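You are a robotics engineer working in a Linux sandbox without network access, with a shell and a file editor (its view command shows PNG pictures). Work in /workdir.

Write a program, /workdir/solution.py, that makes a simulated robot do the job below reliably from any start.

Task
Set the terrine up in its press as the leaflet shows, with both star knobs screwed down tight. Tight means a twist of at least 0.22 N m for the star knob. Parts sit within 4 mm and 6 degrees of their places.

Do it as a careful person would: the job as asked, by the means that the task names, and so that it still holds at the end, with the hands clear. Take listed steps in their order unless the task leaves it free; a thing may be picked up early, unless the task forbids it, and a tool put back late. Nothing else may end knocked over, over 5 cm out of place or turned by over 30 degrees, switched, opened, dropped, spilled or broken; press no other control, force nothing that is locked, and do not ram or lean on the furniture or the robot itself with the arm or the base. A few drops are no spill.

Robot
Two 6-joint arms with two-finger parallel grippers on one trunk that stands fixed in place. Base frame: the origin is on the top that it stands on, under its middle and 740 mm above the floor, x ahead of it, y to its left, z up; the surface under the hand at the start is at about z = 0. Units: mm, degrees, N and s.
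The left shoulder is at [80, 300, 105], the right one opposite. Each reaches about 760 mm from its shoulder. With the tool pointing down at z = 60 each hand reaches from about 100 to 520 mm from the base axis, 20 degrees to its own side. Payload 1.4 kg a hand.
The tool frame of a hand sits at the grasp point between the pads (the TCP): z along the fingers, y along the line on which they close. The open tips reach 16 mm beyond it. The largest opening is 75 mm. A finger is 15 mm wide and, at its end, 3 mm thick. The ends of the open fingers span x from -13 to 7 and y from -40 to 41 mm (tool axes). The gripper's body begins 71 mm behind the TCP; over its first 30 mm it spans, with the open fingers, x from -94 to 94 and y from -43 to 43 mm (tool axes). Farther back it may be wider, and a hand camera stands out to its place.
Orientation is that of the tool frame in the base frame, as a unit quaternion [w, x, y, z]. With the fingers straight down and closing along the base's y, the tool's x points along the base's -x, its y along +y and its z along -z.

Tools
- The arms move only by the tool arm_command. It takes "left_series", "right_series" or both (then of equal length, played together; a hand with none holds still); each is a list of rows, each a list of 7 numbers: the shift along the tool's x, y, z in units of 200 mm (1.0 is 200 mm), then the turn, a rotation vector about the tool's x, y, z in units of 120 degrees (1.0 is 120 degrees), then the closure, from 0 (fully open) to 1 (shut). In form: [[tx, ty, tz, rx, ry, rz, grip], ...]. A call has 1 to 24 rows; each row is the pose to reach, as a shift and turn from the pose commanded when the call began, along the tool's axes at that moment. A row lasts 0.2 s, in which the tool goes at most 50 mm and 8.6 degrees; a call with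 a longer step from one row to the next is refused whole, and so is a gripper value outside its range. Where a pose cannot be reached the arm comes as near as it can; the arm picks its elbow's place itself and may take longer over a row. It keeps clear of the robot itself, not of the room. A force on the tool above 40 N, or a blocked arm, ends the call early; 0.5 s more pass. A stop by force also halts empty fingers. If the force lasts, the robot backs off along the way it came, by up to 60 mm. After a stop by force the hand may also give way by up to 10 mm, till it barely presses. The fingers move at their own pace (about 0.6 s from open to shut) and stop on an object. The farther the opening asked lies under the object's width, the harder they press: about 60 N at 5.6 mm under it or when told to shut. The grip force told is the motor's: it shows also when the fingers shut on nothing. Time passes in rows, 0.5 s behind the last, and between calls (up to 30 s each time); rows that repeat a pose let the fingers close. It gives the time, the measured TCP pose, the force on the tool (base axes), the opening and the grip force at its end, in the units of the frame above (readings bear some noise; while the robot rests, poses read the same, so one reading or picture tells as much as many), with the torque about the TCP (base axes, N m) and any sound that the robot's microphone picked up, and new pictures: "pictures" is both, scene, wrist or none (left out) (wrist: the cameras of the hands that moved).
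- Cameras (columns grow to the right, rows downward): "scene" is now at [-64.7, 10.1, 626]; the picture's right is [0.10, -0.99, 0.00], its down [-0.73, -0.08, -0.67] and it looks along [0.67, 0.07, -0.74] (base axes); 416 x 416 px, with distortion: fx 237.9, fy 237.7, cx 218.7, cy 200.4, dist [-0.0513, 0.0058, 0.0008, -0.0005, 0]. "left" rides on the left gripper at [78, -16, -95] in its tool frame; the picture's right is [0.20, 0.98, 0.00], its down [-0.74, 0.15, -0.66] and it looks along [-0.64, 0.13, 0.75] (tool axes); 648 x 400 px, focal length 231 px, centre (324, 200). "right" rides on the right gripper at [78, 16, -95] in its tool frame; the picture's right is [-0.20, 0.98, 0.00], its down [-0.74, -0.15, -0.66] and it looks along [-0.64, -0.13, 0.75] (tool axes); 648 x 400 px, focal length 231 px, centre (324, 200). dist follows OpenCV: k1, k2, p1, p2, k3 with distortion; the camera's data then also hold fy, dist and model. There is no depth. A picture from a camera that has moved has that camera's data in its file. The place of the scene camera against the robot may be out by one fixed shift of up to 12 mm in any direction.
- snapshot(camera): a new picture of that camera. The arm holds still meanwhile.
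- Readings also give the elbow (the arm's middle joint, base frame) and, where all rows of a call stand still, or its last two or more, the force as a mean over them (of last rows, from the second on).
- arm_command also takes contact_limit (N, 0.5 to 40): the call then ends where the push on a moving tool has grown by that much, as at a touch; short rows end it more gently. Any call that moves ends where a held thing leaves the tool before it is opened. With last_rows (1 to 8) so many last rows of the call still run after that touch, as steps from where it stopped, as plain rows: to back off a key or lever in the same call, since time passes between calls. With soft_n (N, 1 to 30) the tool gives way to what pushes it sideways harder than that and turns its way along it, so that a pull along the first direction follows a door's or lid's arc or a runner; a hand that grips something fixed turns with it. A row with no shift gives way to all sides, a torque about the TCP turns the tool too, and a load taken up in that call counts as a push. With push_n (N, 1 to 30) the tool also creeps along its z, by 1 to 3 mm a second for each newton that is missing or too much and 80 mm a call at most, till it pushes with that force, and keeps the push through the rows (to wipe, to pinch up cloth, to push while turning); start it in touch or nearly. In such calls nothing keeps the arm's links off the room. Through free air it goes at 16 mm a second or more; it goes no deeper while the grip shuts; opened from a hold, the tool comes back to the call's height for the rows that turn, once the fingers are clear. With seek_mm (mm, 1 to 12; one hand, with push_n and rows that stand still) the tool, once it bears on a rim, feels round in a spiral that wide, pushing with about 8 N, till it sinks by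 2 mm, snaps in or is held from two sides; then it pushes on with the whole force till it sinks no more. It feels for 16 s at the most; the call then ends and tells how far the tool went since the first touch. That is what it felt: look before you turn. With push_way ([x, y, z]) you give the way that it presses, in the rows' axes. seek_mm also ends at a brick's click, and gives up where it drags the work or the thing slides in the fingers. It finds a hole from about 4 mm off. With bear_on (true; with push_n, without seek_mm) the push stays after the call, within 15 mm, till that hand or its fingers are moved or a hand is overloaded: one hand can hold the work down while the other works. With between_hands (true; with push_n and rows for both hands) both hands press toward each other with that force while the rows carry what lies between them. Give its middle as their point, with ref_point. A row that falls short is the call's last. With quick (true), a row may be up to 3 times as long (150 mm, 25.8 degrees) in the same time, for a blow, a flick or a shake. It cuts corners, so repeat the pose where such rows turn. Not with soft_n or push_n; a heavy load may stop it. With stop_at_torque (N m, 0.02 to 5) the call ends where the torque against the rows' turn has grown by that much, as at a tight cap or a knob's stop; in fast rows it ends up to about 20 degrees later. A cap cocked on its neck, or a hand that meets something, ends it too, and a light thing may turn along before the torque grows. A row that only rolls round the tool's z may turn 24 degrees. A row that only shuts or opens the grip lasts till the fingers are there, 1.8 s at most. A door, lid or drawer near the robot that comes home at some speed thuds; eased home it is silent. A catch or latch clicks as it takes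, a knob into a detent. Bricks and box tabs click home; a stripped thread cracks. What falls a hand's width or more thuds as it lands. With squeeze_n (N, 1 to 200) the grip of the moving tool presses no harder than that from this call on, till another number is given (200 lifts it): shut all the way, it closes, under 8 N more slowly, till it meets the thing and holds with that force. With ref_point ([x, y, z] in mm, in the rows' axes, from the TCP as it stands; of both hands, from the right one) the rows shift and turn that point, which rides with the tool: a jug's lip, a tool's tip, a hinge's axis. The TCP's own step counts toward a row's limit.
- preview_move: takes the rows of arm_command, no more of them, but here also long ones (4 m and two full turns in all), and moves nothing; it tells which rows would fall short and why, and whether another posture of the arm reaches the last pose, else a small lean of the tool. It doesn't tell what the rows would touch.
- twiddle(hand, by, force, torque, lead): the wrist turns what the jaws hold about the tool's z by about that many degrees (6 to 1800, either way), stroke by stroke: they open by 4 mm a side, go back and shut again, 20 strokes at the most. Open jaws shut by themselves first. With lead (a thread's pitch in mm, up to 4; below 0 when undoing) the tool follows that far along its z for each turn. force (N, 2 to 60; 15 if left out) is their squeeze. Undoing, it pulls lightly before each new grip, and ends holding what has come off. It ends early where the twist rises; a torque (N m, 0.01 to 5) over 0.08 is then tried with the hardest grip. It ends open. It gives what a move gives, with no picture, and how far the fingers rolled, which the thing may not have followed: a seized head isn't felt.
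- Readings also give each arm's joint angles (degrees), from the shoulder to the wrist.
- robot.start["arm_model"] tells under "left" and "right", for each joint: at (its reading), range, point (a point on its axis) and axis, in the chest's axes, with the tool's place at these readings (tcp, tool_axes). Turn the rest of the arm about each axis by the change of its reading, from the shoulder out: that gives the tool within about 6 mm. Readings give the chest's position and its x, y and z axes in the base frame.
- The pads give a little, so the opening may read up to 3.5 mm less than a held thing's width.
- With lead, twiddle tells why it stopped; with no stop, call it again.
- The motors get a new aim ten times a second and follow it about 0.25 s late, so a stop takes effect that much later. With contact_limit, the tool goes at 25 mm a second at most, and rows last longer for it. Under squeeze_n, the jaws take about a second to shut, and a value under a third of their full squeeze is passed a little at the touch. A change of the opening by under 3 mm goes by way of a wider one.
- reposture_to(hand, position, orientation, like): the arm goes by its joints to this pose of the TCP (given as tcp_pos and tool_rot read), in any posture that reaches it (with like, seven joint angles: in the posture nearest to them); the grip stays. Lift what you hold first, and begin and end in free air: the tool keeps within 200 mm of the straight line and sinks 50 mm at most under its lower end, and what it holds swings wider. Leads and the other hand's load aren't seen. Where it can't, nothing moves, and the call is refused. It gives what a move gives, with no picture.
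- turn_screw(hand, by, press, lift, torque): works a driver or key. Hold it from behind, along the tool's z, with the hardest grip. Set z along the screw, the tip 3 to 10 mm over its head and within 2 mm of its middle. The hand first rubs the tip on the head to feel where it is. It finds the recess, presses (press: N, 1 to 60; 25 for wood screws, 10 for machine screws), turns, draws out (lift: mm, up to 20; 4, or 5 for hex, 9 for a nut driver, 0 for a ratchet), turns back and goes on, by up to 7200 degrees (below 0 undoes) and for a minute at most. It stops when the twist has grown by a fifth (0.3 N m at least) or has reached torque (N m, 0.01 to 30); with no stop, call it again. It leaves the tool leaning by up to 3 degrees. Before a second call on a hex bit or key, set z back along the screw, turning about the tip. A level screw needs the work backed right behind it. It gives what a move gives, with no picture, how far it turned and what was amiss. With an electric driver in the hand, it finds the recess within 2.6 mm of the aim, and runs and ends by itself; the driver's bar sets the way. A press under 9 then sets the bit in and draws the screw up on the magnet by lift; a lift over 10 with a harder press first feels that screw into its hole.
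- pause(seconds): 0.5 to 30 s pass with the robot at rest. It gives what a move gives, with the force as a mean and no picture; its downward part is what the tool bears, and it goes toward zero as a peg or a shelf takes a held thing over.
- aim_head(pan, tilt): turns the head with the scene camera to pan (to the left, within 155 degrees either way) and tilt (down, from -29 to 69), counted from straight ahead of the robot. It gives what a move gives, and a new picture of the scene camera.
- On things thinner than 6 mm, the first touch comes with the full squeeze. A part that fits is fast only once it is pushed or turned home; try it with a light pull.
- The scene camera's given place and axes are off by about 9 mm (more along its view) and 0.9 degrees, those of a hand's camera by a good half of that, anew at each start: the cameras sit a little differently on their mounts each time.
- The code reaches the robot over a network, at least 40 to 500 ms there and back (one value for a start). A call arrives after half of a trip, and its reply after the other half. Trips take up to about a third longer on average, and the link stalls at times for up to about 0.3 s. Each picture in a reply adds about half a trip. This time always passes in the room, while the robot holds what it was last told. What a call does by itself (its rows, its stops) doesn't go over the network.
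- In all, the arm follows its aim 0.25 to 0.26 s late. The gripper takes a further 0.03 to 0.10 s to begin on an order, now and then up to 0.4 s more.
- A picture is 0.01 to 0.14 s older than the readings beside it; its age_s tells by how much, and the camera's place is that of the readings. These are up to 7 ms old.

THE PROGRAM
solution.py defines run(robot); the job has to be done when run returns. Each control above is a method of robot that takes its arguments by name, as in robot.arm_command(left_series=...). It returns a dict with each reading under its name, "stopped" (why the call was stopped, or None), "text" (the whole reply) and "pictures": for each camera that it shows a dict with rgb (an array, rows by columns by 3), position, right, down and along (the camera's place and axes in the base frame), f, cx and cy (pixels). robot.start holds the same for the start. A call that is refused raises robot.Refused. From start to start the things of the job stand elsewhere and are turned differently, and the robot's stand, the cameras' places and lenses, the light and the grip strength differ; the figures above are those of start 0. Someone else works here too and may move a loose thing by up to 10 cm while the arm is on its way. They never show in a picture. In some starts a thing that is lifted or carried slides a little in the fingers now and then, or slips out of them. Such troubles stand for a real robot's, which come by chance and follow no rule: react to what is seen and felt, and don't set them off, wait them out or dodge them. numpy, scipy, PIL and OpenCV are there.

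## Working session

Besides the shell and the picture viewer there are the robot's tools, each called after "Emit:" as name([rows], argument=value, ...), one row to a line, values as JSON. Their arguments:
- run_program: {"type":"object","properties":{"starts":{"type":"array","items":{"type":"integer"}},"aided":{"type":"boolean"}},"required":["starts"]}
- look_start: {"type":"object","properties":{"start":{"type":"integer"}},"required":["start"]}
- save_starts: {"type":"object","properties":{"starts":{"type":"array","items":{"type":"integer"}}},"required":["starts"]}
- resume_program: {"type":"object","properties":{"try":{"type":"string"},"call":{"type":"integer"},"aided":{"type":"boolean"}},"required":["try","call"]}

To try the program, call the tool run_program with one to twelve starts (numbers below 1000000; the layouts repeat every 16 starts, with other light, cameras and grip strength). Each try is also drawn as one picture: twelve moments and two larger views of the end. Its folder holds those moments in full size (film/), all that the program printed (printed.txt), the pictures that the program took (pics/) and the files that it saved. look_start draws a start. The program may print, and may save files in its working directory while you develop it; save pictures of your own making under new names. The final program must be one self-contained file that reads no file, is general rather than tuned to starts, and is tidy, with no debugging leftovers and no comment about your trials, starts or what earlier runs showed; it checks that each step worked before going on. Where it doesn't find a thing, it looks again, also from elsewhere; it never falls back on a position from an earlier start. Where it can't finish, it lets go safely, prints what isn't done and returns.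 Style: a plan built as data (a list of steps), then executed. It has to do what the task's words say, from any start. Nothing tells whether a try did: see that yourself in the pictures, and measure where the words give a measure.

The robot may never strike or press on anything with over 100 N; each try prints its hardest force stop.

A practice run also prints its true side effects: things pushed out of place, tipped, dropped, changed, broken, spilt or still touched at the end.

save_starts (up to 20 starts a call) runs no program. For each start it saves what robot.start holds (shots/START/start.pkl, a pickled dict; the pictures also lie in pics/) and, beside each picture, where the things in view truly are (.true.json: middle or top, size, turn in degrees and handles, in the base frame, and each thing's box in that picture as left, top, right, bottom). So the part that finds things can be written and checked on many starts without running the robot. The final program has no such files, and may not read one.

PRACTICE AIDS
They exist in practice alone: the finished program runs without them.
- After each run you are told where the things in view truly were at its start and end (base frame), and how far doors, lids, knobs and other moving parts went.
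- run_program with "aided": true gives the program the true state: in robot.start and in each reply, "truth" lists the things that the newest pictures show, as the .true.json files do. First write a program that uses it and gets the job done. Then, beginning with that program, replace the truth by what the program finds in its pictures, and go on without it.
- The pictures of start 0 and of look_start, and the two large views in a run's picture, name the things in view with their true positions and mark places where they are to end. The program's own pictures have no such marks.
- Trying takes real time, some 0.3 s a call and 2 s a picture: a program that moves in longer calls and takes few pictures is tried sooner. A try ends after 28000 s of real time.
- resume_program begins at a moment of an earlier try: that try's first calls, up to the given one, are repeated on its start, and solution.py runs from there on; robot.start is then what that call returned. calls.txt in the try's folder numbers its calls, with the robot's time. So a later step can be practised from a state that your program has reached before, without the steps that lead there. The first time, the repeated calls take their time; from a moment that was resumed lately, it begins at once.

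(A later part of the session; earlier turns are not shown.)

```bash
cd /workdir && cat src/e_*.py src/f_*.py src/g_*.py
```

```text
# ---------------------------------------------------------------- what the robot believes

FIT_ERROR = np.array([0.2, 0.2, 0.25, 0.15, 0.15, 0.08])
ON_TABLE = np.array([1, 1, 0.1, 0.05, 0.05, 1])


class Thing:
    """A part.  Its pose is in the base frame, or in the tool frame while a hand holds it."""

    def __init__(self, belief, kind, shape=None):
        self.kind, self.shape, self.part = kind, shape or SHAPES[kind], PARTS.get(kind)
        self.pose, self.hand, self.seated = None, None, False
        self.slot = belief.enlist(self, np.ones(6))

    def correct(self, change):
        if self.pose is not None:
            self.pose = self.pose @ twist(change)

    def place(self):
        return self.hand.tool() @ self.pose if self.hand else self.pose


class Belief:
    """A Kalman filter over the errors of the cameras and arms and the poses of the things."""

    def __init__(self):
        self.members, self.covariance = [], np.zeros((0, 0))

    def enlist(self, member, sizes):
        first = len(self.covariance)
        self.members.append(member)
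        self.covariance = np.pad(self.covariance, (0, len(sizes)))
        self.covariance[first:, first:] = np.diag(sizes ** 2)
        return np.arange(first, len(self.covariance))

    def fade(self, slot, keep, sizes):
        self.covariance[slot] *= keep
        self.covariance[:, slot] *= keep
        self.covariance[slot, slot] += (1 - keep ** 2) * np.square(sizes)

    def doubt(self, thing, sizes):
        """Allows that a thing has moved: along its own axes, or along the tool's if it is held."""
        axes = untwist(inv(thing.pose) @ twist(np.eye(6) * 0.01) @ thing.pose).T * 100 if thing.hand else np.eye(6)
        self.covariance[np.ix_(thing.slot, thing.slot)] += (axes * np.square(sizes)) @ axes.T

    def assume(self, thing, pose, sizes, hand=None):
        thing.pose, thing.hand = pose, hand
        self.fade(thing.slot, 0, 0.01)
        self.doubt(thing, sizes)

    def observe(self, eye, picture, thing, others=(), least=0.42):
        """Measures a thing in a picture and, if enough of its edges are there, learns from that."""
        slots, count = np.r_[eye.slot, thing.slot], len(eye.slot)

        def seen(change):
            camera = eye.lens(change[..., :count]) if thing.hand else eye.camera(picture, change[..., :count])
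            return inv(camera) @ thing.pose @ twist(change[..., count:])

        expected = seen(np.zeros(len(slots)))
        slopes = untwist(inv(expected) @ seen(np.eye(len(slots)) * 0.01)).T * 100
        cross = self.covariance[:, slots] @ slopes.T
        spread = slopes @ cross[slots] + np.diag(FIT_ERROR ** 2)
        others = [(other.shape, expected @ inv(thing.place()) @ other.place()) for other in others]
        fit = Sighting(picture, thing.shape, expected, spread, others).fit()
        if not fit or fit.length < 25 or fit.support < least:
            return None
        gain, change = cross @ np.linalg.inv(spread), np.zeros(len(cross))
        for _ in range(3):
            change += gain @ (fit.offset - untwist(inv(expected) @ seen(change[slots])))
        drop = cross @ fit.information @ np.linalg.solve(np.eye(6) + spread @ fit.information, cross.T)
        self.covariance -= (drop + drop.T) / 2
        for member in self.members:
            member.correct(change[member.slot])
        return fit


# ---------------------------------------------------------------- keeping clear

FREE = 45.0  # a clearance that is as good as any
CELL, GRID_ORIGIN, GRID_SIZE = 10.0, np.array([-100, -900, 0.0]), (95, 181, 42)
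POLE = Shape([prism(48, 48, 48, 0, 25), prism(30, 30, 30, 0, 560)], [(circle(1), 0, DARK, FAR)])
ARM_FOOT = Shape([prism(38, 100, 10, 0, 6), prism(50, 50, 50, 0, 150)], [(circle(1), 0, DARK, FAR)])
ARM_POST = Shape([prism(75, 75, 75, 0, 460)], [(circle(1), 0, DARK, FAR)])


class Room:
    """The obstacles, and ways between them."""

    def __init__(self, things):
        self.things, self.clutter = things, np.full(GRID_SIZE, 200.0)

    def clearance(self, arm, points, radii, skip=(), table=True):
        """The least gap between a set of balls and the room, for each set."""
        flat = points.reshape(-1, 3)
        cells = np.clip(((flat - GRID_ORIGIN) / CELL).round().astype(int), 0, np.array(GRID_SIZE) - 1)
        gaps = np.minimum(flat[:, 2] if table else np.inf, self.clutter[tuple(cells.T)])
        solids = [(thing.shape, thing.pose) for thing in self.things
                  if thing.pose is not None and not thing.hand and thing not in skip]
        solids += [(POLE, np.eye(4)), (ARM_FOOT, shift(60, 300 * arm.side)), (ARM_POST, shift(50, -310 * arm.side))]
        for shape, pose in solids:
            local = put(inv(pose), flat)
            near = (abs(local - (0, 0, shape.height / 2)) < np.r_[shape.half, shape.height / 2] + 80).all(1)
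            gaps[near] = np.minimum(gaps[near], shape.distance(local[near]))
        return np.minimum((gaps.reshape(points.shape[:-1]) - radii).min(-1), FREE)

    def gaps(self, arm, q, opening, load=None, skip=()):
        return self.clearance(arm, *arm.balls(q, opening, load), skip)

    def rate(self, arm, tools, opening, skip=()):
        """The cost of each row of tool poses: infinite out of reach or in collision, high close to either."""
        q = arm.solve(tools)
        room = leeway(arm.side, q).min(-1)
        cost, able = np.full(room.shape, np.inf), room > 2.5
        if able.any():
            gap = self.gaps(arm, q[able], opening, skip=skip).min(-1)
            cost[able] = np.where(gap > 3, 60 / np.maximum(gap, 3) + 40 / room[able], np.inf)
        return cost

    def leg_costs(self, arm, starts, goals, floor):
        """The cost of going straight, by the joints, from each start to its goal."""
        starts, goals = np.broadcast_arrays(starts, goals)
        sweep = (abs(goals - starts) * (8, 8, 6, 4, 3, 2.5)).max(-1)
        q = np.linspace(starts, goals, 3 + int(sweep.max() / 18))
        points, radii = arm.balls(q, max(arm.width, arm.opening), arm.load)
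        gaps = self.clearance(arm, points, radii)
        pain = 1 + 25 * (1 - gaps / FREE) ** 3
        if arm.load:
            pain += (tilt_of(arm.tool(q) @ arm.load.pose) / arm.load.part.lean) ** 2
        steps = norm(np.diff(points, axis=0), axis=-1).max(-1)
        cost = ((pain[1:] + pain[:-1]) / 2 * steps).sum(0)
        return np.where((gaps.min(0) < floor) | (leeway(arm.side, q[1:-1]).min(0) < -2), np.inf, cost)

    def way_points(self, arm, q, spread, floor):
        """Postures above or inward of q that can be reached straight from it, with the cost of that."""
        count = 30
        raised = shift(*(RANDOM.normal(size=(2, count)) * 25 * spread), RANDOM.uniform(15, 130, count)) @ arm.tool(q)
        bends = RANDOM.uniform((-8, -35, -20, -22, -8, -15), (8, 3, 20, 8, 8, 15), (count, 6)) * spread
        bends[:, 3] -= bends[:, 1] + bends[:, 2]
        posts = np.vstack([arm.solve(raised), q + bends, np.r_[q[0], READY[1:5], q[5]]])
        posts = np.vstack([q, posts[leeway(arm.side, posts) > 1]])
        costs = self.leg_costs(arm, q, posts, floor)
        merit = costs + 25 * (FREE - self.gaps(arm, posts, max(arm.width, arm.opening), arm.load))
        merit -= 2 * np.minimum(arm.tool(posts)[:, 2, 3], 230) * RANDOM.uniform(0, 3, len(posts))
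        best = np.r_[0, 1 + np.argsort(merit[1:])[:6]]
        return posts[best], costs[best]

    def travel(self, arm, goal):
        """Takes the arm to the joint angles of the goal, slowly where it is close to something."""
        opening, corners = max(arm.width, arm.opening), None
        floor = min(6, self.gaps(arm, np.array([arm.q, goal]), opening, arm.load).min() - 1.5)
        for spread in (1, 1, 1.5, 1.5, 2, 2, 2.5, 2.5):
            (outs, out_costs), (ins, in_costs) = (self.way_points(arm, q, spread, floor) for q in (arm.q, goal))
            costs = out_costs[:, None] + self.leg_costs(arm, outs[:, None], ins, floor) + in_costs
            if np.isfinite(costs.min()):
                i, j = np.unravel_index(costs.argmin(), costs.shape)
                corners = [arm.q, outs[i], ins[j], goal]
                break
        if corners is None:
            raise Trouble(f"no free way for the {arm.name} arm")
        fine = np.vstack([np.linspace(a, b, 2 + int(abs(b - a).max() * 3)) for a, b in zip(corners, corners[1:])])
        points, radii = arm.balls(fine, opening, arm.load)
        gaps = ndimage.minimum_filter1d(self.clearance(arm, points, radii), 15)
        pace = np.clip(gaps * 0.9, 8, 30 if arm.load else 40)
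        rows = np.r_[0, np.cumsum(norm(np.diff(points, axis=0), axis=-1).max(-1) / pace[1:])]
        marks = np.searchsorted(rows, np.linspace(0, rows[-1], 2 + int(rows[-1]))[1:-1])
        arm.follow(np.vstack([fine[marks], goal]), 44)


# ---------------------------------------------------------------- the job

# A grip: the point (x, y) between the pads, the height of the finger tips, the direction of the tool,
# the width of what is gripped, the opening to come with, and how much less it is liked than the best one.
Grip = namedtuple("Grip", "x y height yaw width opening cost")
# A part: its weight in N, how far it may lean when carried, how many turns leave it the same, its grips,
# and how far the fingers may be rolled against its sides when they take it.
Part = namedtuple("Part", "weight lean turns grips tilt rolls")
PARTS = {
    "tray": Part(1.0, 15, 2, [Grip(x, s * 41.25, 5.5, 0, 2.5, 28, abs(x) / 4) for s in ENDS for x in (0, -20, 20)],
                 48, (0, -5, 5)),
    "mould": Part(4.8, 10, 2, [Grip(x, 0, 28, 0, 56, 75, abs(x) / 2) for x in (0, -12, 12, -24, 24)],
                  48, (0, -6, 6, -12, 12, -18, 18, -24, 24, -30, 30)),
    "plate": Part(0.8, 20, 2, [Grip(x, 0, 13, 0, 14, 44, abs(x) / 3) for x in (0, -7, 7)]
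                  + [Grip(0, 0, 17, 90, 36, 56, 4)], 48, (0, -6, 6, -12, 12)),
    "block": Part(0.2, 30, 24, [Grip(0, 0, 14, 0, 25, 56, 0)], 48, (0,)),
    "bar": Part(2.4, 12, 2, [Grip(0, 0, 1, 0, 28, 46, 0)], 36, (0, -4, 4, -8, 8, -12, 12)),
    "knob": Part(0.2, 30, 5, [Grip(2, 0, 6, yaw, 40, 68, 0) for yaw in (90, 270)], 42, (0,)),
}
# A step: which part goes where on which other, and how far above that place it begins to slide in.
Step = namedtuple("Step", "kind base x height entry")
PLAN = [
    Step("tray", "press", 0, 10.5, 10),
    Step("mould", "tray", 0, 3.5, 17),
    Step("plate", "mould", 0, 48, 12),
    Step("block", "plate", -RING_X, 8.6, 8),
    Step("block", "plate", RING_X, 8.6, 8),
    Step("bar", "press", 0, 111, 23),
    Step("knob", "press", -STUD_X, 131, 3),
    Step("knob", "press", STUD_X, 131, 3),
]
Choice = namedtuple("Choice", "cost arm grip reach hold")


def grasps(part):
    """For each way to take a part: its grip, the tool's pose on it before and after lifting, and a cost."""
    found = []
    for grip in part.grips:
        for roll in part.rolls:
            for tilt in range(-part.tilt, part.tilt + 1, 6):
                hold = turn(Z, grip.yaw) @ turn(Y, -tilt) @ DOWN
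                pad = put(hold, np.array([(-3.0, 0, 4)]))[0]
                hold[:3, 3] = grip.x - pad[0], grip.y - pad[1], grip.height - put(hold, FINGER_TIP)[:, 2].min()
                pivot = shift(grip.x, grip.y, grip.height + 4) @ turn(Z, grip.yaw)
                reach = pivot @ turn(X, roll) @ inv(pivot) @ hold
                reach[2, 3] += max(0, 1 + grip.opening / 2 * abs(np.sin(np.radians(roll))) - grip.height)
                found.append((grip, reach, hold, grip.cost + (tilt / 17) ** 2 + 1.8 * abs(roll)))
    grips, reaches, holds, costs = zip(*found)
    return grips, np.array(reaches), np.array(holds), np.array(costs)


def turns(count):
    return turn(Z, np.arange(count) * 360 / count)


def backed(tool, far):
    """The tool drawn back along its fingers and up."""
    return shift(z=0.45 * far) @ tool @ shift(z=-0.65 * far)


class Job:
    def __init__(self, robot):
        self.robot, self.belief = robot, Belief()
        self.head = Head(robot, self.belief)
        self.arms = [Arm(robot, self.belief, name) for name in SIDES]
        self.things = [Thing(self.belief, kind) for kind in ["press"] + [step.kind for step in PLAN]]
        self.press, self.room, self.ready = self.things[0], Room(self.things), set()

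    def first(self, kind):
        return next(thing for thing in self.things if thing.kind == kind)

    def look(self, arm, *things):
        """Takes a picture, measures the things in it, and tells which of them were there."""
        picture, seen = arm.snap(), []
        for thing in things:
            others = [other for other in self.things if other is not thing and other.pose is not None
                      and norm(other.place()[:2, 3] - thing.place()[:2, 3]) < 330]
            if self.belief.observe(arm, picture, thing, others):
                seen.append(thing)
        return seen

    def park(self, arm):
        if abs(arm.q - PARKED).max() > 5:
            self.room.travel(arm, np.r_[arm.q[0], READY[1:]])
            arm.follow([PARKED], 44)

    def call(self, arm):
        """Makes room for an arm and brings it out; the first time, its errors are measured."""
        for other in self.arms:
            if other is not arm:
                self.park(other)
        if abs(arm.q - PARKED).max() < 5:
            arm.follow([READY], 44)
        if arm not in self.ready:
            self.calibrate(arm)
            self.ready.add(arm)

    def viewpoints(self, arm, centre, count):
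        """Postures, far apart, from which the hand's camera sees a point above the fingers."""
        draw = RANDOM.uniform((-180, -55, -30, -0.4, -0.55, 220), (180, 20, 30, 0.4, -0.3, 360), (4000, 6)).T
        tools = turn(Z, draw[0]) @ turn(Y, draw[1]) @ turn(X, draw[2]) @ DOWN
        rays = np.c_[draw[3], draw[4], np.ones(4000)]
        rays *= (draw[5] / norm(rays, axis=1))[:, None]
        tools[:, :3, 3] = centre - put(tools @ arm.lens(), rays[:, None])[:, 0]
        q = arm.solve(tools)
        q = q[(leeway(arm.side, q) > 6) & (tools[:, 2, 3] > 110) & (abs(q[:, 0]) < 100) & (q[:, 1] > -35)][:300]
        q = q[self.room.gaps(arm, q, WIDEST) >= 40]
        if not len(q):
            return []
        chosen = [q[norm(q - arm.q, axis=1).argmin()]]
        while len(chosen) < count:
            apart = np.min([norm((q - other) * (1, 1.5, 1.5, 1.5, 1.5, 0.4), axis=1) for other in chosen], 0)
            chosen.append(q[np.argsort(apart)[int(0.9 * len(q))]])
        return chosen

    def calibrate(self, arm):
        """Learns the camera's mount from the fingers, and the joints' errors from views of the press."""
        fingers = Thing(self.belief, "fingers", Fingers(arm.side, arm.width))
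        self.belief.assume(fingers, np.eye(4), (0.2, 0.1, 0.2, 0.1, 0.1, 0.1), arm)
        good = 0
        for q in self.viewpoints(arm, put(self.press.pose, np.array([(0, 0, 30.0)]))[0], 7):
            self.room.travel(arm, q)
            if good == 0:
                picture = arm.snap()
                picture.covered[:] = 0
                self.belief.observe(arm, picture, fingers)
            good += len(self.look(arm, self.press))
            if good == 4:
                return
        raise Trouble(f"the {arm.name} hand's camera does not find the press")

    def seat(self, step):
        base = self.first(step.base)
        return upright(base.pose @ shift(step.x), base.pose[2, 3] + step.height)

    def rate(self, arm, thing, tools, openings):
        """The costs of tool poses, given by grasp, turn and stage of the move, and the opening of each grasp."""
        cost, openings = np.empty(tools.shape[:2]), np.array(openings)
        for opening in set(openings):
            cost[openings == opening] = self.room.rate(arm, tools[openings == opening], opening, [thing])
        return cost

    def taking(self, arm, thing, grips, reaches):
        """For each grasp: the least cost of taking a thing where it lies, and the turn that gives it."""
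        ways = turns(thing.part.turns)
        tools = thing.pose @ ways @ reaches[:, None]
        cost = self.rate(arm, thing, np.stack([tools, shift(z=25) @ tools, backed(tools, 65)], 2),
                         [grip.opening for grip in grips])
        return cost.min(1), ways[cost.argmin(1)]

    def giving(self, arm, thing, pose, entry, grips, holds):
        """For each grasp: the least cost of setting a thing down at a pose, and the turn that gives it."""
        screwed = thing.kind == "knob" and pose[2, 3] > 0
        ways = turns(24 if screwed else thing.part.turns)
        tools = [pose @ ways @ holds[:, None]]
        tools += [shift(z=entry + 12) @ tools[0], backed(tools[0], 45)]
        if screwed:
            tools += [pose @ turn(Z, angle) @ ways @ holds[:, None] for angle in (-45, -90)]
        cost = self.rate(arm, thing, np.stack(tools, 2), [min(grip.width + 14, WIDEST) for grip in grips])
        return cost.min(1), ways[cost.argmin(1)]

    def choose(self, thing, goal, entry):
        """The best way to carry a thing to a goal in one go."""
        grips, reaches, holds, costs = grasps(thing.part)
        best = Choice(np.inf, *[None] * 4)
        for arm in self.arms:
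            taking, ways = self.taking(arm, thing, grips, reaches)
            able = np.flatnonzero(np.isfinite(taking))
            if len(able):
                total = (costs + taking)[able] + 3 * (abs(arm.q - PARKED).max() < 5)
                total += self.giving(arm, thing, goal, entry, [grips[i] for i in able], holds[able])[0]
                i = able[total.argmin()]
                if total.min() < best.cost:
                    best = Choice(total.min(), arm, grips[i], ways[i] @ reaches[i], ways[i] @ holds[i])
        return best

    def free_spots(self, thing):
        """Poses on the table at which a thing would stand clear of everything else."""
        yaws = np.arange(0, 180, 15) if thing.part.turns == 2 else np.zeros(1)
        x, y, yaw = np.meshgrid(np.arange(150, 500, 35), np.arange(-490, 500, 35), yaws)
        spots = shift(x.ravel(), y.ravel()) @ turn(Z, yaw.ravel())
        balls = thing.shape.balls()
        points = put(spots, balls[:, :3])
        gaps = np.min([self.room.clearance(arm, points, balls[:, 3], [thing], table=False) for arm in self.arms], 0)
        return spots[gaps > 18]

    def spot_costs(self, arm, thing, spots, grips, holds, costs):
        """For each spot: the least cost of having the thing there in one of the best of these grasps."""
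        total = np.full(len(spots), np.inf)
        for i in np.argsort(costs)[:10]:
            if np.isfinite(costs[i]):
                tools = spots[:, None] @ turns(min(thing.part.turns, 8)) @ holds[i]
                cost = self.room.rate(arm, np.stack([tools, backed(tools, 65)], 2), grips[i].opening, [thing])
                total = np.minimum(total, costs[i] + cost.min(1))
        return total

    def relay(self, thing, goal, entry):
        """A spot on the table to which one grasp takes a thing, and from which another takes it to its goal."""
        grips, reaches, holds, costs = grasps(thing.part)
        spots = self.free_spots(thing)
        spots = spots[RANDOM.permutation(len(spots))[:500]]
        there = onward = np.full(len(spots), np.inf)
        for arm in self.arms:
            taking = costs + self.taking(arm, thing, grips, reaches)[0]
            giving = costs + self.giving(arm, thing, goal, entry, grips, holds)[0]
            there = np.minimum(there, self.spot_costs(arm, thing, spots, grips, holds, taking))
            onward = np.minimum(onward, self.spot_costs(arm, thing, spots, grips, holds, giving))
        total = there + onward + norm(spots[:, :2, 3] - thing.pose[:2, 3], axis=1) / 100
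        return (total.min(), spots[total.argmin()]) if len(spots) else (np.inf, None)

    def take(self, thing, choice):
        """Comes to a thing, measures it, grips it and lifts it."""
        arm, before = choice.arm, thing.pose
        self.call(arm)
        arm.opening = choice.grip.opening
        self.room.travel(arm, arm.solve(backed(thing.pose @ choice.reach, 65)))
        self.belief.doubt(thing, ON_TABLE * 3)
        if not self.look(arm, thing):
            self.find_again(arm, thing)
            raise Trouble(f"the {thing.kind} has been moved")
        arm.glide(backed(thing.pose @ choice.reach, 32))
        self.belief.doubt(thing, ON_TABLE * 0.5)
        if not self.look(arm, thing):
            arm.glide(backed(arm.tool(), 35))
            self.find_again(arm, thing)
            raise Trouble(f"the {thing.kind} has been moved")
        arm.glide(backed(thing.pose @ choice.reach, 8))
        arm.settle(thing.pose @ choice.reach, 1.2, 3)
        meant = inv(choice.hold)
        off = untwist(inv(arm.tool()) @ thing.pose @ choice.reach)
        arm.grip(0)
        if abs(arm.width - choice.grip.width + 1) > 4:
            raise Trouble(f"the fingers missed the {thing.kind}")
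        self.belief.assume(thing, twist(off * (1, 0, 1, 0, 1, 0)) @ meant, (1.5, 0.4, 1.5, 0.8, 1.5, 0.6), arm)
        arm.load = thing
        arm.glide(shift(z=25) @ arm.tool(), 6)
        self.check_load(arm)

    def check_load(self, arm, *others):
        thing = arm.load
        self.belief.doubt(thing, (0.7, 0.2, 1.2, 0.3, 1.5, 0.3))
        seen = self.look(arm, *others, thing)
        return seen

    def give(self, thing, goal, entry, marks):
        """Carries a thing to a goal and lowers it there; goal() tells the latest idea of that pose."""
        arm = thing.hand
        grip = min(thing.part.grips, key=lambda grip: abs(grip.width - arm.width))
        cost, way = self.giving(arm, thing, goal(), entry, [grip], inv(thing.pose)[None])

        def tool(height):
            return shift(z=height) @ goal() @ way[0] @ inv(thing.pose)

        self.room.travel(arm, arm.solve(tool(entry + 12)))
        self.check_load(arm, *marks)
        arm.settle(tool(entry + 6), 1.5, 2)
        self.check_load(arm, *marks)
        arm.settle(tool(entry + 4), 0.8, 5)
        def above():
            return thing.place()[2, 3] - goal()[2, 3]

        def report(tag):
            say("   ", tag, untwist(inv(goal() @ way[0]) @ thing.place()), arm.reply[arm.name + "_wrist_force"])

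        report("ready")
        if thing.kind == "knob":
            entry += 3
        height, wiggles = entry + 4, 0
        while height > -14:
            height -= 5
            arm.glide(tool(height), 3)
            report("down %.0f" % height)
            while above() > max(height + 6, 3) and wiggles < 4:
                wiggles += 1
                self.check_load(arm, *marks)
                phase = np.radians(np.arange(1, 23) * 360 / 11)
                size = wiggles * 1.2 * abs(np.sin(phase / 4)) ** 0.5
                sway = size * np.sin(1.5 * phase) * 40 / max(thing.shape.half[0], 80)
                path = goal() @ shift(size * np.cos(phase), size * np.sin(phase), height) @ turn(Z, sway)
                arm.follow(arm.solve(path @ way[0] @ inv(thing.pose)), 20)
                report("wiggle")
            if above() > height + 6:
                break
        self.check_load(arm, *marks)

    def release(self, arm):
        thing, arm.load = arm.load, None
        arm.relax()
        pose = thing.place()
        arm.grip(min(arm.width + 15, WIDEST))
        self.belief.assume(thing, upright(pose, pose[2, 3]), (1.5, 1.5, 2, 1, 1, 1.5))
        arm.glide(backed(arm.tool(), 45), 8)

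    def do(self, step):
        loose = [thing for thing in self.things if thing.kind == step.kind and not thing.seated]
        marks = [self.press] + [self.first(step.base)] * (step.base != "press")
        for attempt in range(4):
            try:
                choice, thing = min(((self.choose(thing, self.seat(step), step.entry), thing) for thing in loose),
                                    key=lambda pair: pair[0].cost)
                say(step, choice.cost, choice.arm and (choice.arm.name, choice.grip[:4], untwist(inv(DOWN) @ choice.reach)[3:]))
                if choice.cost > 40:
                    cost, spot = self.relay(thing, self.seat(step), step.entry)
                    say(step, "relay", cost, spot[:2, 3], yaw_of(spot))
                    if cost < choice.cost:
                        choice = self.choose(thing, spot, 0)
                        say(step, choice.cost, choice.arm and (choice.arm.name, choice.grip[:4], untwist(inv(DOWN) @ choice.reach)[3:]))
                        self.take(thing, choice)
                        self.give(thing, lambda: spot, 0, [])
                        self.release(choice.arm)
                        self.belief.assume(thing, upright(thing.pose, 0), ON_TABLE * 2)
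                        continue
                if not choice.arm:
                    raise SystemExit
                self.take(thing, choice)
                self.give(thing, lambda: self.seat(step), step.entry, marks)
                if thing.kind == "knob":
                    self.screw(thing, step)
                else:
                    self.release(choice.arm)
                    self.look(choice.arm, *marks, thing)
                thing.seated = True
                return
            except Trouble as trouble:
                say("TROUBLE", trouble)
                if any(arm.load for arm in self.arms):
                    raise
        raise SystemExit

    def run(self):
        for arm in self.arms:
            arm.follow([np.r_[arm.q[0], READY[1:]], PARKED], 44)
        self.survey()
        self.call(min(self.arms, key=lambda arm: abs(self.press.pose[1, 3] - 300 * arm.side)))
        for step in PLAN:
            self.do(step)
        for arm in self.arms:
            self.park(arm)
```

```bash
cd /workdir && cat src/z_dev.py dev/ed.py dev/ov.py dev/mock.py dev/lay.py dev/st.py dev/fr.py dev/dims.py; ls shots/0 shots/0/pics start0/pics runs/014_start14 | head -60
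```

```text
import pickle, time, copy, traceback
np.set_printoptions(precision=1, suppress=True, linewidth=200)
LOG, TRUTH, CALLS = [], {}, [0]
NAMES = {'terrine press': 'press', 'drip tray': 'tray', 'terrine mould': 'mould', 'pressing plate': 'plate', 'bridge bar': 'bar', 'pusher block': 'block', 'star knob': 'knob'}
OUT = open('say.txt', 'w')
def say(*a):
    b = [round(x, 2) if isinstance(x, float) else x for x in a]; print('[%d]' % CALLS[0], *b, file=OUT, flush=True)
    if isinstance(a[0], str) and a[0].startswith(('TROUBLE', 'real')): print('[%d]' % CALLS[0], *b)
class Spy:
    def __init__(s, r): s.r = r; s.start = r.start; s.Refused = r.Refused; s.truth = r.start.get('truth')
    def __getattr__(s, n):
        def f(**k):
            o = getattr(s.r, n)(**k); CALLS[0] += 1
            if o.get('truth') and o.get('pictures'): s.truth = o['truth']
            if o.get('stopped') or 'sound' in o.get('text', ''): say('   reply:', o.get('stopped'), [l for l in o['text'].split('\n') if not l.startswith(('left_', 'right_', 'chest', 'head', 'time'))])
            return o
        return f
_cmd = Arm.command
def cmd(s, aims, **k):
    q0, a0 = s.q, s.aim
    try: _cmd(s, aims, **k)
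    finally: LOG.append(dict(kind='move', n=CALLS[0], h=s.name, q0=q0, a0=a0, aims=np.array(aims), q=s.q, sag=s.sag(s.q), load=s.load and (s.load.kind, s.load.pose), w=s.width, f=s.reply[s.name + '_wrist_force'], tq=s.reply[s.name + '_wrist_torque'], err=s.errors.copy()))
Arm.command = cmd
_obs = Belief.observe
_fit = Sighting.fit
LAST = {}
def fit(s):
    f = _fit(s); LAST['s'] = s; LAST['f'] = f; return f
Sighting.fit = fit
def obs(s, eye, picture, thing, others=(), **k):
    t0 = time.time(); r = _obs(s, eye, picture, thing, others, **k); S, f = LAST['s'], LAST['f']
    tr = [t for t in (eye.robot.truth or []) if NAMES.get(t['name']) == thing.kind]; p = thing.place(); c = put(p, np.array([[0, 0, getattr(thing.shape, 'height', 0) / 2]]))[0]
    t = min(tr, key=lambda t: norm(c - t['centre']), default=None)
    say('   obs', getattr(eye, 'name', 'head'), thing.kind + '*' * bool(thing.hand), 'OK' if r else 'FAIL', f and ('s%.2f l%d' % (f.support, f.length)), f and f.offset, 'm%.0f' % (f.offset @ np.linalg.solve(S.spread, f.offset)) if f else '', 'at', c, 'true', t and (t['centre'], t['yaw'], t['tilt']), '%.1fs' % (time.time() - t0))
    LOG.append(dict(kind='obs', n=CALLS[0], h=getattr(eye, 'name', 'head'), thing=thing.kind, held=bool(thing.hand), data=picture.data, wood=eye.wood, covered=np.packbits(picture.covered), seen=S.seen, spread=S.spread, others=[(o.kind, p) for o, (_, p) in zip(others, S.others)], fit=f and tuple(f), ok=bool(r), truth=eye.robot.truth, w=getattr(eye, 'width', 0), place=p, err=eye.errors.copy()))
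    return r
Belief.observe = obs
def true_pose(t): return shift(*t['centre'][:2], t['foot_top_z'][0]) @ turn(Z, t['yaw'])
def aided_survey(s):
    seen = {}
    for pan in (32, -32, 0):
        p = s.head.snap(pan, 52); LOG.append(dict(kind='scene', data=p.data, wood=s.head.wood, truth=s.robot.truth))
        for t in s.robot.truth: seen[t['name'], tuple(t['centre'])] = t
    for t in seen.values():
        if t['name'] in NAMES:
            th = next(x for x in s.things if x.kind == NAMES[t['name']] and x.pose is None)
            s.belief.assume(th, true_pose(t), ON_TABLE * (3, 3, 1, 1, 1, 1 if th.kind != 'knob' else 25))
def aided_find(s, arm, thing):
    p = s.head.snap(0, 52); LOG.append(dict(kind='scene', data=p.data, wood=s.head.wood, truth=s.robot.truth)); tr = list(s.robot.truth); arm.snap(); tr += s.robot.truth
    t = min([t for t in tr if NAMES.get(t['name']) == thing.kind], key=lambda t: norm(thing.pose[:2, 3] - t['centre'][:2]))
    s.belief.assume(thing, true_pose(t), ON_TABLE * 4)
if not hasattr(Job, 'survey'): Job.survey = aided_survey; Job.find_again = aided_find
def run(robot):
    t0 = time.time()
    try: Job(Spy(robot)).run()
    finally:
        say('real %.0f cpu %.0f' % (time.time() - t0, time.process_time())); pickle.dump(LOG, open('log.pkl', 'wb'))
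def sub(p,*pairs):
    s=open('/workdir/src/'+p).read()
    for a,b in pairs:
        if isinstance(a,tuple): i=s.index(a[0]);j=s.index(a[1],i) if a[1] else len(s);s=s[:i]+b+s[j:]
        else:
            assert s.count(a)==1,(p,a,s.count(a));s=s.replace(a,b)
    open('/workdir/src/'+p,'w').write(s)
import os;os.environ['OPENBLAS_NUM_THREADS']='1'
import pickle,sys,glob
from core import *
np.set_printoptions(precision=2, suppress=True, linewidth=200)
def load(run): return pickle.load(open(glob.glob(f'/workdir/runs/{run}*/log.pkl')[0],'rb'))
def pic(e):
    p=Picture(e['data'],e['wood']);p.covered=np.unpackbits(e['covered'])[:p.covered.size].reshape(p.covered.shape);return p
def sight(e,p=None,shape=None):
    return Sighting(p or pic(e),shape or SHAPES[e['thing']],e['seen'],e['spread'],[(SHAPES[k],q) for k,q in e['others']])
def draw(e,refit=True,size=640,over=True,gamma=0.75,pad=12):
    S=sight(e);f=S.fit() if refit else (e['fit'] and Fit(*e['fit']))
    off=f.offset if f else np.zeros(6)
    pts,px,out,ln,c=S.visible(off)
    if len(px)<3: px=np.array([[0,0],[647,399.]]);over=False
    lo=np.maximum(px.min(0)-pad,0).astype(int);hi=np.minimum(px.max(0)+pad,S.picture.size).astype(int)
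    k=min(size/(hi-lo)[0],size*0.75/(hi-lo)[1])
    im=(255*(e['data']['rgb'][lo[1]:hi[1],lo[0]:hi[0]]/255.)**gamma).astype(np.uint8)
    im=cv2.resize(im,None,fx=k,fy=k,interpolation=cv2.INTER_CUBIC)
    if over:
        m,cl=S.picture.edges_near(px,out,c,2)
        for p,w in zip(px,cl):
            q=((p+0.5-lo)*k-0.5).round().astype(int);cv2.circle(im,tuple(map(int,q)),1,(0,255,0) if w>0.4 else (255,0,255),-1)
    o=np.zeros((int(size*0.75)+1,size+1,3),np.uint8);o[:im.shape[0],:im.shape[1]]=im
    cv2.putText(o,'%d %s%s %s'%(e['n'],e['thing'],'*'*e['held'],f and '%.2f'%f.support),(3,14),0,0.5,(255,255,0),1)
    return o
def mont(ims,cols=2,name='a'):
    while len(ims)%cols: ims.append(np.zeros_like(ims[0]))
    cv2.imwrite(f'/workdir/v/{name}.png',np.vstack([np.hstack(ims[i:i+cols]) for i in range(0,len(ims),cols)])[...,::-1])
if __name__=='__main__':
    L=load(sys.argv[1]);kind=sys.argv[2];ns=list(map(int,sys.argv[3:]))
    E=[e for e in L if e['kind']=='obs' and e['thing']==kind and (not ns or e['n'] in ns)]
    n=len(E);size=640 if n<=4 else 430 if n<=9 else 320
    mont([draw(e,size=size,over=not os.environ.get('RAW'),refit=not os.environ.get('OLD')) for e in E[:16]],2 if n<=4 else 3 if n<=9 else 4,os.environ.get('O','a'))
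import os;os.environ['OPENBLAS_NUM_THREADS']='1'
import core,pickle,time,sys,json,glob,traceback
from core import *
np.set_printoptions(precision=1, suppress=True, linewidth=200)
NAMES = {'terrine press': 'press', 'drip tray': 'tray', 'terrine mould': 'mould', 'pressing plate': 'plate', 'bridge bar': 'bar', 'pusher block': 'block', 'star knob': 'knob'}
V=len(sys.argv)==2
core.say=lambda *a: print(*[x.kind if isinstance(x,Step) else round(x) if isinstance(x,float) and np.isfinite(x) else x[0] if isinstance(x,tuple) and not V else x for x in a],end='\n' if V else ' | ') if V or isinstance(a[0],Step) or a[0]=='TROUBLE' else 0
class Mock:
    class Refused(Exception): pass
    def __init__(s,i):
        s.start=pickle.load(open(f'../shots/{i}/start.pkl','rb'));s.o=dict(s.start);s.calls=s.rows=0
        s.M={h:frame(Rotation.from_quat(np.roll(s.o[h+'_tool_rot'],-1)).as_matrix(),s.o[h+'_tcp_pos']) for h in SIDES}
    def arm_command(s,**k):
        s.calls+=1
        for h in SIDES:
            if h+'_series' in k:
                R=np.array(k[h+'_series']);s.rows+=len(R);P=s.M[h]@twist(R[:,:6]*np.repeat([200,120],3));d=untwist(inv(np.concatenate([s.M[h][None],P[:-1]]))@P)
                if norm(d[:,:3],axis=1).max()>50 or norm(d[:,3:],axis=1).max()>8.6: raise s.Refused('step')
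                s.M[h]=P[-1];arm=[a for a in s.job.arms if a.name==h][0];qc=backward(SIDES[h],P[-1])-arm.sag(arm.q)
                q=arm.q
                for qq in backward(SIDES[h],P): qq=qq-arm.sag(qq);q=np.clip(q,qq-deadband(qq),qq+deadband(qq))
                M=forward(SIDES[h],q);s.o[h+'_tcp_pos']=M[:3,3];s.o[h+'_tool_rot']=np.roll(Rotation.from_matrix(M[:3,:3]).as_quat(),1);s.o[h+'_joint angles']=np.insert(q,2,0)
                w=75*(1-R[-1,6]);s.o[h+'_gripper_width']=w if w>0 else s.want-1
        return dict(s.o,stopped=None,text='')
    def snapshot(s,camera): return s.start
    def aim_head(s,**k): return s.start
def layout(i):
    th={}
    for f in glob.glob(f'../shots/{i}/pics/*.true.json'):
        for t in json.load(open(f))['things']: th[(t['name'],tuple(t['centre']))]=t
    return list(th.values())
def survey(s):
    for t in layout(s.i):
        if t['name'] in NAMES:
            th = next(x for x in s.things if x.kind == NAMES[t['name']] and x.pose is None)
            s.belief.assume(th, shift(*t['centre'][:2],0)@turn(Z,t['yaw']), ON_TABLE)
    for th in s.things:
        if th.pose is None: s.belief.assume(th,shift(300,-330,0),ON_TABLE)
Job.survey=survey;Belief.observe=lambda *a,**k:True
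_take=Job.take
_rel=Job.release
def rel(s,arm,*a,**k):
    th=arm.load;_rel(s,arm,*a,**k);th.pose[2,3]=s.goal()[2,3]
Job.release=rel
_give=Job.give
def give(s,thing,goal,*a,**k): s.goal=goal;return _give(s,thing,goal,*a,**k)
Job.give=give
def take(s,thing,choice,*a): s.robot.want=choice.grip.width;_take(s,thing,choice,*a)
Job.take=take
def screw(s,thing,step): s.release(thing.hand)
if not hasattr(Job,'screw'): Job.screw=screw
if __name__=='__main__':
  for i in map(int,sys.argv[1:]):
    r=Mock(i);j=r.job=Job(r);j.i=i;t=time.time()
    try: j.run()
    except Exception: print(traceback.format_exc()[-500:])
    print('== start',i,'calls',r.calls,'rows',r.rows,'cpu %.0f'%(time.time()-t),flush=True)
import json,glob,pickle,sys
for i in range(16):
    th={}
    for f in glob.glob(f'shots/{i}/pics/*.true.json'):
        for t in json.load(open(f))['things']:
            th[(t['name'],tuple(t['centre']))]=t
    s=pickle.load(open(f'shots/{i}/start.pkl','rb'))
    print(i,s['head pan, tilt'],s['left_tcp_pos'],s['right_tcp_pos'],s['pictures']['scene']['position'],s['pictures']['scene']['f'],s['pictures']['left']['f'],s['chest position'])
    o=[]
    for n in ['terrine press','drip tray','terrine mould','pressing plate','bridge bar','pusher block','star knob']:
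        for k,t in th.items():
            if k[0]==n: o.append('%s(%d,%d,%d)'%(n.split()[-1],t['centre'][0],t['centre'][1],t['yaw']))
    print('    ',' '.join(o))
    print('    ',sorted(set(tuple(t['size']) for k,t in th.items() if k[0] in ['terrine press','drip tray','terrine mould','pressing plate','bridge bar','pusher block','star knob'])))
from ov import *
def jac(side,q):
    T=forward(side,q);P=forward(side,q+np.eye(6)*0.01)
    return np.c_[(P[:,:3,3]-T[:3,3])/1000,Rotation.from_matrix(P[:,:3,:3]@T[:3,:3].T).as_rotvec()]/np.radians(0.01)
if __name__=='__main__':
  R=[]
  for run in sys.argv[1:]:
    for e in load(run):
        if e['kind']=='move' and e['w']>0.5: R.append(np.r_[-jac(SIDES[e['h']],e['q'])@np.r_[e['f'],e['tq']],e['aims'][-1]-e['q']])
  R=np.array(R);print(len(R))
  for j in range(6):
    A=np.c_[R[:,6+j],np.ones(len(R))];k=np.linalg.lstsq(A,R[:,j],rcond=None)[0];print(j,k.round(3),'res',(A@k-R[:,j]).std().round(3),'range',R[:,6+j].std().round(2),R[:,j].std().round(2))
from st import *
import PIL.Image,PIL.ImageDraw
rows=[]
for run in sys.argv[1:]:
  for e in load(run):
    if e['kind']!='move' or len(e['aims'])<3: continue
    A=np.vstack([e['a0'],e['aims']]);d=A[-2]-A[-3];d2=A[-2]-A[max(-5,-len(A))];dq=e['q']-e['q0']
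    side=SIDES[e['h']];f,w,t=links(side,e['q']);sh=shoulder(side)[:2,3]
    r=norm(w[:2,3]-sh);el=norm(f[:2,3]-sh)*np.sign(e['q'][1]+4)
    for j in range(6):
        if abs(dq[j])>0.6 and d[j]*d2[j]>0 and abs(d2[j])>0.3: rows.append((j,side,np.sign(d[j]),r,r-el,(A[-1]-e['q']-e['sag'])[j],abs(d[j]),bool(e['load'] and e['load'][0] in('mould','bar'))))
R=np.array(rows)
im=np.full((700,1260,3),255,np.uint8)
for j in range(6):
    x0,y0=(j%3)*420,(j//3)*350+175
    for v in (-1,-.5,0,.5,1): cv2.line(im,(x0,int(y0-v*110)),(x0+410,int(y0-v*110)),(200,200,200) if v else (0,0,0))
    for _,side,s,r,r3,lag,d,ld in R[R[:,0]==j]:
        x={1:r*0.75,2:r3*1.3}.get(j,min(d,3)*130)
        cv2.circle(im,(int(x0+x),int(y0-lag*110)),4 if ld else 2,((0,0,255) if s>0 else (255,0,0)) if side>0 else ((0,140,255) if s>0 else (200,200,0)),1 if ld else -1)
cv2.imwrite('../v/a.png',im)
from ov import *
def fitdims(E,make,p0,sig,iters=(5,4,3,3,2.5,2,2,2),verbose=True,bias=0.25):
    names=list(p0);p=np.array([p0[k] for k in names],float);pp=p.copy();sig=np.array([sig.get(k,1.5) for k in names]) 
    P=[pic(e) for e in E];offs=[]
    for e,q in zip(E,P):
        f=sight(e,q,make(**dict(zip(names,p)))).fit();offs.append(np.r_[f.offset if f else np.zeros(6),0])
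    for reach in iters:
        H=np.diag(1/sig**2);g=H@(pp-p);keep=[];sup=[];per={}
        sh=make(**dict(zip(names,p)));dsh=[make(**dict(zip(names,p+0.002*np.eye(len(p))[i]))) for i in range(len(p))]
        for k,(e,q) in enumerate(zip(E,P)):
            S=sight(e,q,sh);pts,px,out,ln,c=S.visible(offs[k][:6])
            if len(pts)<8: continue
            pose=S.seen@twist(offs[k][:6]);eye=inv(pose)[:3,3];allp=sh.edges(eye)[0]
            idx=np.array([np.argmin(abs(allp-x).sum(1)) for x in pts])
            m,cl=q.edges_near(px+out*offs[k][6],out,c,reach);w=cl*ln/2.5
            Jo=((q.project(put(S.seen@twist(offs[k][:6]+np.eye(6)*0.01),pts))-px)*out).sum(2)/0.01;Jo=np.vstack([Jo,np.ones(len(px))])
            Jp=[]
            for d in dsh:
                a=d.edges(eye)[0];Jp.append(((q.project(put(pose,a[idx]))-px)*out).sum(1)/0.002 if len(a)==len(allp) else np.zeros(len(px)))
            Jp=np.array(Jp);Jp[abs(Jp)>20]=0
            pr=np.zeros((7,7));pr[:6,:6]=np.linalg.inv(S.spread*2);pr[6,6]=1/bias**2
            A=(Jo*w)@Jo.T+pr;B=(Jo*w)@Jp.T;b=(Jo*w)@m-pr@offs[k]
            H+=(Jp*w)@Jp.T-B.T@np.linalg.solve(A,B);g+=(Jp*w)@m-B.T@np.linalg.solve(A,b);keep.append((k,A,B,b));sup.append(cl@ln/ln.sum())
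        d=np.linalg.solve(H,g);p+=d
        for k,A,B,b in keep: offs[k]+=np.linalg.solve(A,b-B@d)
    sd=np.sqrt(np.diag(np.linalg.inv(H)))
    if verbose: print(len(sup),'sup %.2f min %.2f'%(np.mean(sup),np.min(sup)),' '.join('%s=%.2f(%.2f)'%t for t in zip(names,p,sd)),'bias %.2f'%np.mean([o[6] for o in offs]))
    return dict(zip(names,p))
def obs(runs,kind,ok=None):
    return [e for r in runs for f in glob.glob(f'/workdir/runs/{r}*/log.pkl') for e in pickle.load(open(f,'rb')) if e['kind']=='obs' and e['thing']==kind and (ok is None or ok(e))]
NAMES = {'terrine press': 'press', 'drip tray': 'tray', 'terrine mould': 'mould', 'pressing plate': 'plate', 'bridge bar': 'bar', 'pusher block': 'block', 'star knob': 'knob'}
def cam(e): return e['place']@inv(e['seen']@twist(e['fit'][0] if e['ok'] else np.zeros(6)))
def truth(e,kind=None):
    c=put(e['place'],np.array([[0,0,SHAPES[e['thing']].height/2]]))[0]
    return min([t for t in e['truth'] or [] if NAMES.get(t['name'])==(kind or e['thing'])],key=lambda t:norm(c-t['centre']),default=None)
def good(e):
    t=truth(e);return bool(t) and t['tilt']<7 and norm(put(e['place'],np.array([[0,0,SHAPES[e['thing']].height/2]]))[0]-t['centre'])<12
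def depth(E,shape=None,show=False):
    out=[]
    for e in E:
        t=truth(e);C=cam(e);e=dict(e);ray=inv(e['seen'])[:3,3];ray=ray/norm(ray)
        e['spread']=e['spread']+np.diag([1,1,1,.3,.3,.3]);e['spread'][:3,:3]+=36*np.outer(ray,ray)
        S=sight(e,shape=shape);f=S.fit()
        if not f: continue
        c=put(C@S.seen@twist(f.offset),np.array([[0,0,S.shape.height/2]]))[0];d=c-t['centre'];r=c-C[:3,3];dist=norm(r);r/=dist
        side=np.cross(r,(0,0,1));side/=norm(side);up=np.cross(side,r)
        out.append([d@r,d@side,d@up,f.support,dist,np.degrees(np.arcsin(-r[2])),e['n']])
    out=np.array(out)
    if show: print(out)
    print('   n',len(out),'ray/side/up/sup mean',out[:,:4].mean(0),'sd',out[:,:4].std(0));return out
def star(r0,r5,r10): return np.array([(r0+r5*np.cos(5*a)+r10*np.cos(10*a))*np.array([np.cos(a),np.sin(a)]) for a in np.radians(np.arange(0,360,6))])
runs/014_start14:
calls.txt
film
film.png
log.pkl
pics
printed.txt
say.txt
solution.py

shots/0:
pics
start.pkl

shots/0/pics:
000_left.json
000_left.png
000_left.true.json
000_right.json
000_right.png
000_right.true.json
000_scene.json
000_scene.png
000_scene.true.json

start0/pics:
000_left.json
000_left.png
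000_right.json
000_right.png
000_scene.json
000_scene.png
```

View /workdir/start0/pics/000_scene.png

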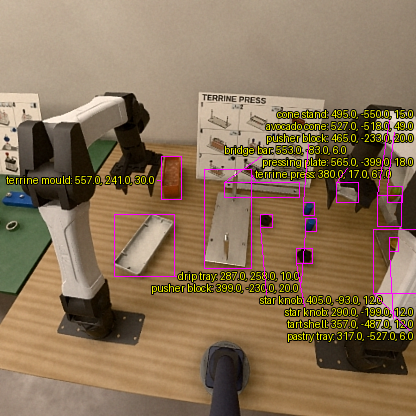

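```bash
cd /workdir && python3 dev/lay.py | awk 'NR%3!=0' | cut -c1-230; cat shots/0/pics/000_scene.true.json | head -c 1200; echo; ls runs/00[2-6]*/pics | head -50; ls v
```

```text
0 [6.0, 47.6] [395.9, 295.1, 112.6] [396.6, -295.2, 119.8] [-64.7  10.1 626. ] 237.9 231.4 [-0.1, 0.1, 105.0]
     press(380,17,-2) tray(287,258,164) mould(557,241,-169) plate(565,-399,59) bar(553,-83,-92) block(465,-233,-140) block(399,-230,143) knob(405,-93,-155) knob(290,-199,-136)
1 [-21.6, 56.9] [397.0, 295.1, 112.6] [188.5, -628.8, 116.7] [-82.2 -30.8 611.6] 238.2 231.4 [0.0, -0.0, 104.9]
     press(459,-220,-70) tray(173,-28,-48) mould(559,82,171) plate(571,-526,-172) bar(315,-229,-86) block(205,-267,-112) block(390,-556,131) knob(368,-435,162) knob(285,-566,-60)
2 [16.2, 58.7] [397.8, 295.3, 113.9] [398.0, -295.6, 119.4] [-82.1  22.6 609. ] 213.0 231.4 [0.1, 0.1, 105.1]
     press(365,39,-95) tray(256,421,109) mould(410,237,-3) plate(551,-223,6) bar(172,99,59) block(451,-135,77) block(314,-217,-86) knob(499,23,-34) knob(273,-160,-144)
3 [4.3, 52.2] [397.2, 294.7, 112.6] [396.8, -295.7, 119.0] [-70.2   6.8 618.6] 226.5 231.4 [0.0, -0.2, 105.1]
     press(490,87,92) tray(277,238,16) mould(570,393,38) plate(534,-308,-35) bar(342,8,88) block(353,-265,-168) block(265,5,16) knob(218,-110,35) knob(270,-205,23)
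4 [-0.6, 60.2] [396.2, 294.8, 112.1] [396.7, -295.5, 119.2] [-81.3  -0.9 606.8] 192.8 231.4 [-0.0, 0.1, 105.1]
     press(393,-66,-91) tray(380,241,95) mould(648,221,-77) plate(562,-437,131) bar(186,-124,49) block(345,-372,-35) block(251,-301,34) knob(375,-271,-27) knob(468,-321,-49)
5 [5.8, 53.4] [396.7, 294.8, 113.3] [397.5, -295.9, 119.5] [-72.    8.9 616.8] 209.6 231.4 [-0.2, 0.2, 104.9]
     press(297,-34,-171) tray(472,339,-90) mould(600,422,68) plate(599,-249,-55) bar(211,220,84) block(408,97,-130) block(456,81,-79) knob(507,157,29) knob(351,-176,-3)
6 [15.0, 54.6] [401.6, 297.5, 127.2] [398.2, -295.3, 120.8] [-76.2  22.5 614.9] 212.9 231.4 [0.0, -0.1, 105.1]
     press(352,148,-106) tray(195,441,96) mould(577,431,-157) plate(463,-209,125) bar(205,126,-95) block(77,-23,-50) block(367,-55,45) knob(116,113,179) knob(343,-186,11)
7 [7.6, 51.9] [397.3, 295.3, 108.5] [397.8, -295.5, 118.4] [-70.3  11.9 619. ] 235.0 231.4 [0.0, 0.0, 104.9]
     press(458,21,90) tray(305,319,152) mould(494,326,-64) plate(449,-224,-76) bar(264,11,90) block(345,3,-41) block(290,-263,35) knob(345,82,-4) knob(184,-98,-113)
8 [7.2, 58.5] [396.9, 295.0, 112.5] [397.9, -295.3, 119.3] [-79.4  10.2 609.2] 183.5 231.4 [-0.0, -0.0, 105.0]
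     press(403,102,163) tray(264,340,165) mould(579,355,167) plate(465,-287,-95) bar(203,-53,-95) block(380,-125,6) block(382,-226,88) knob(173,-238,75) knob(597,-257,16)
9 [13.4, 64.7] [398.0, 295.6, 126.6] [396.6, -295.3, 126.6] [-90.3  16.6 600.9] 239.0 231.4 [-0.1, 0.1, 105.2]
     press(313,117,-88) tray(232,411,-1) mould(421,465,97) plate(398,-177,-91) bar(127,98,-67) block(336,-85,135) block(153,-232,118) knob(74,-89,32) knob(258,-140,58)
10 [1.6, 62.1] [396.0, 295.3, 112.6] [397.3, -295.9, 119.2] [-84.2   2.2 604.2] 200.5 231.4 [0.2, 0.0, 105.1]
     press(295,-148,-162) tray(384,273,-101) mould(504,262,-99) plate(510,-348,-84) bar(258,196,-91) block(499,-124,0) block(350,-300,78) knob(296,-328,100) knob(433,60,167)
11 [-0.1, 48.2] [397.5, 294.7, 112.0] [396.4, -294.8, 118.6] [-6.480e+01 -1.000e-01  6.251e+02] 216.9 231.4 [-0.1, 0.0, 105.0]
     press(322,-58,-90) tray(326,310,-73) mould(557,285,-93) plate(442,-367,-78) bar(162,43,92) block(339,-258,-24) block(459,-76,101) knob(465,-134,119) knob(357,-359,-98)
12 [10.8, 55.2] [395.4, 295.1, 113.0] [397.6, -295.8, 118.8] [-75.5  16.1 613.9] 222.7 231.4 [-0.1, 0.0, 105.0]
     press(404,83,-92) tray(228,351,132) mould(531,273,93) plate(492,-226,95) bar(294,86,-87) block(427,-137,171) block(231,-92,-70) knob(157,109,148) knob(201,-200,-172)
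13 [-16.4, 53.4] [396.6, 295.6, 112.5] [397.8, -294.9, 119.0] [-75.  -24.9 616.7] 196.4 231.4 [-0.1, -0.2, 105.0]
     press(383,-185,-99) tray(210,97,139) mould(563,175,-87) plate(468,-436,173) bar(254,-149,-88) block(502,-331,-109) block(491,-165,14) knob(157,-109,-172) knob(278,-438,72)
14 [1.5, 48.0] [396.6, 295.5, 109.2] [398.5, -295.0, 118.7] [-64.7   2.5 625.4] 188.1 231.4 [0.0, 0.0, 105.1]
     press(313,103,-3) tray(235,288,43) mould(491,343,61) plate(375,-86,-6) bar(167,-191,-92) block(394,-177,-48) block(225,-134,114) knob(237,-235,145) knob(437,-301,97)
15 [-9.3, 55.9] [395.6, 295.6, 116.0] [397.3, -289.8, 122.2] [-76.  -13.8 612.9] 229.3 231.4 [-0.1, 0.1, 105.2]
     press(390,-157,-89) tray(406,124,-86) mould(556,178,-75) plate(518,-260,76) bar(184,27,-60) block(405,-408,-39) block(256,-246,-133) knob(227,-149,33)
{"time_s": 0.0, "things": [{"name": "terrine press", "centre": [380.0, 17.0, 67.0], "size": [270.0, 116.0, 134.0], "yaw": -2.0, "tilt": 0, "foot_top_z": [0.0, 134.0], "box": [204, 169, 251, 268]}, {"name": "drip tray", "centre": [287.0, 258.0, 10.0], "size": [190.0, 85.0, 20.0], "yaw": 164.0, "tilt": 0, "foot_top_z": [0.0, 20.0], "box": [114, 214, 174, 276]}, {"name": "terrine mould", "centre": [557.0, 241.0, 30.0], "size": [160.0, 56.0, 60.0], "yaw": -169.0, "tilt": 0, "foot_top_z": [0.0, 60.0], "box": [161, 156, 181, 199]}, {"name": "pressing plate", "centre": [565.0, -399.0, 18.0], "size": [151.0, 47.0, 36.0], "yaw": 59.0, "tilt": 0, "foot_top_z": [0.0, 36.0], "box": [336, 182, 358, 202]}, {"name": "bridge bar", "centre": [553.0, -83.0, 6.0], "size": [266.0, 28.0, 12.0], "yaw": -92.0, "tilt": 0, "foot_top_z": [0.0, 12.0], "box": [224, 182, 299, 197]}, {"name": "pusher block", "centre": [465.0, -233.0, 20.0], "size": [25.0, 25.0, 40.0], "yaw": -140.0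, "tilt": 0, "foot_top_z": [0.0, 40.0], "box": [303, 202, 314, 215]}, {"name": "pusher block", "centre": [399.0, -230.0, 20.0], "size": [25.0, 25.0, 40.0], "yaw": 143.0, "tilt": 0, "foot_top_z": [0.0, 40.0], "box": [305, 218, 316, 231
runs/002_start0/pics:
000_left.json
000_left.png
000_right.json
000_right.png
000_scene.json
000_scene.png
007_right.json
007_right.png
009_right.json
009_right.png
011_right.json
011_right.png
014_right.json
014_right.png
016_right.json
016_right.png
018_right.json
018_right.png
021_scene.json
021_scene.png

runs/003_start0/pics:
000_left.json
000_left.png
000_right.json
000_right.png
000_scene.json
000_scene.png
007_scene.json
007_scene.png
008_scene.json
008_scene.png
009_scene.json
009_scene.png
013_left.json
013_left.png
015_left.json
015_left.png
018_left.json
018_left.png
020_left.json
020_left.png
022_left.json
022_left.png
025_left.json
025_left.png
027_left.json
027_left.png
029_left.json
a.png
b.png
c_11_left.png
c_11_right.png
c_6_left.png
c_6_right.png
c_7_left.png
c_7_right.png
c_9_left.png
c_9_right.png
s0.png
s1.png
s2.png
s3.png
```

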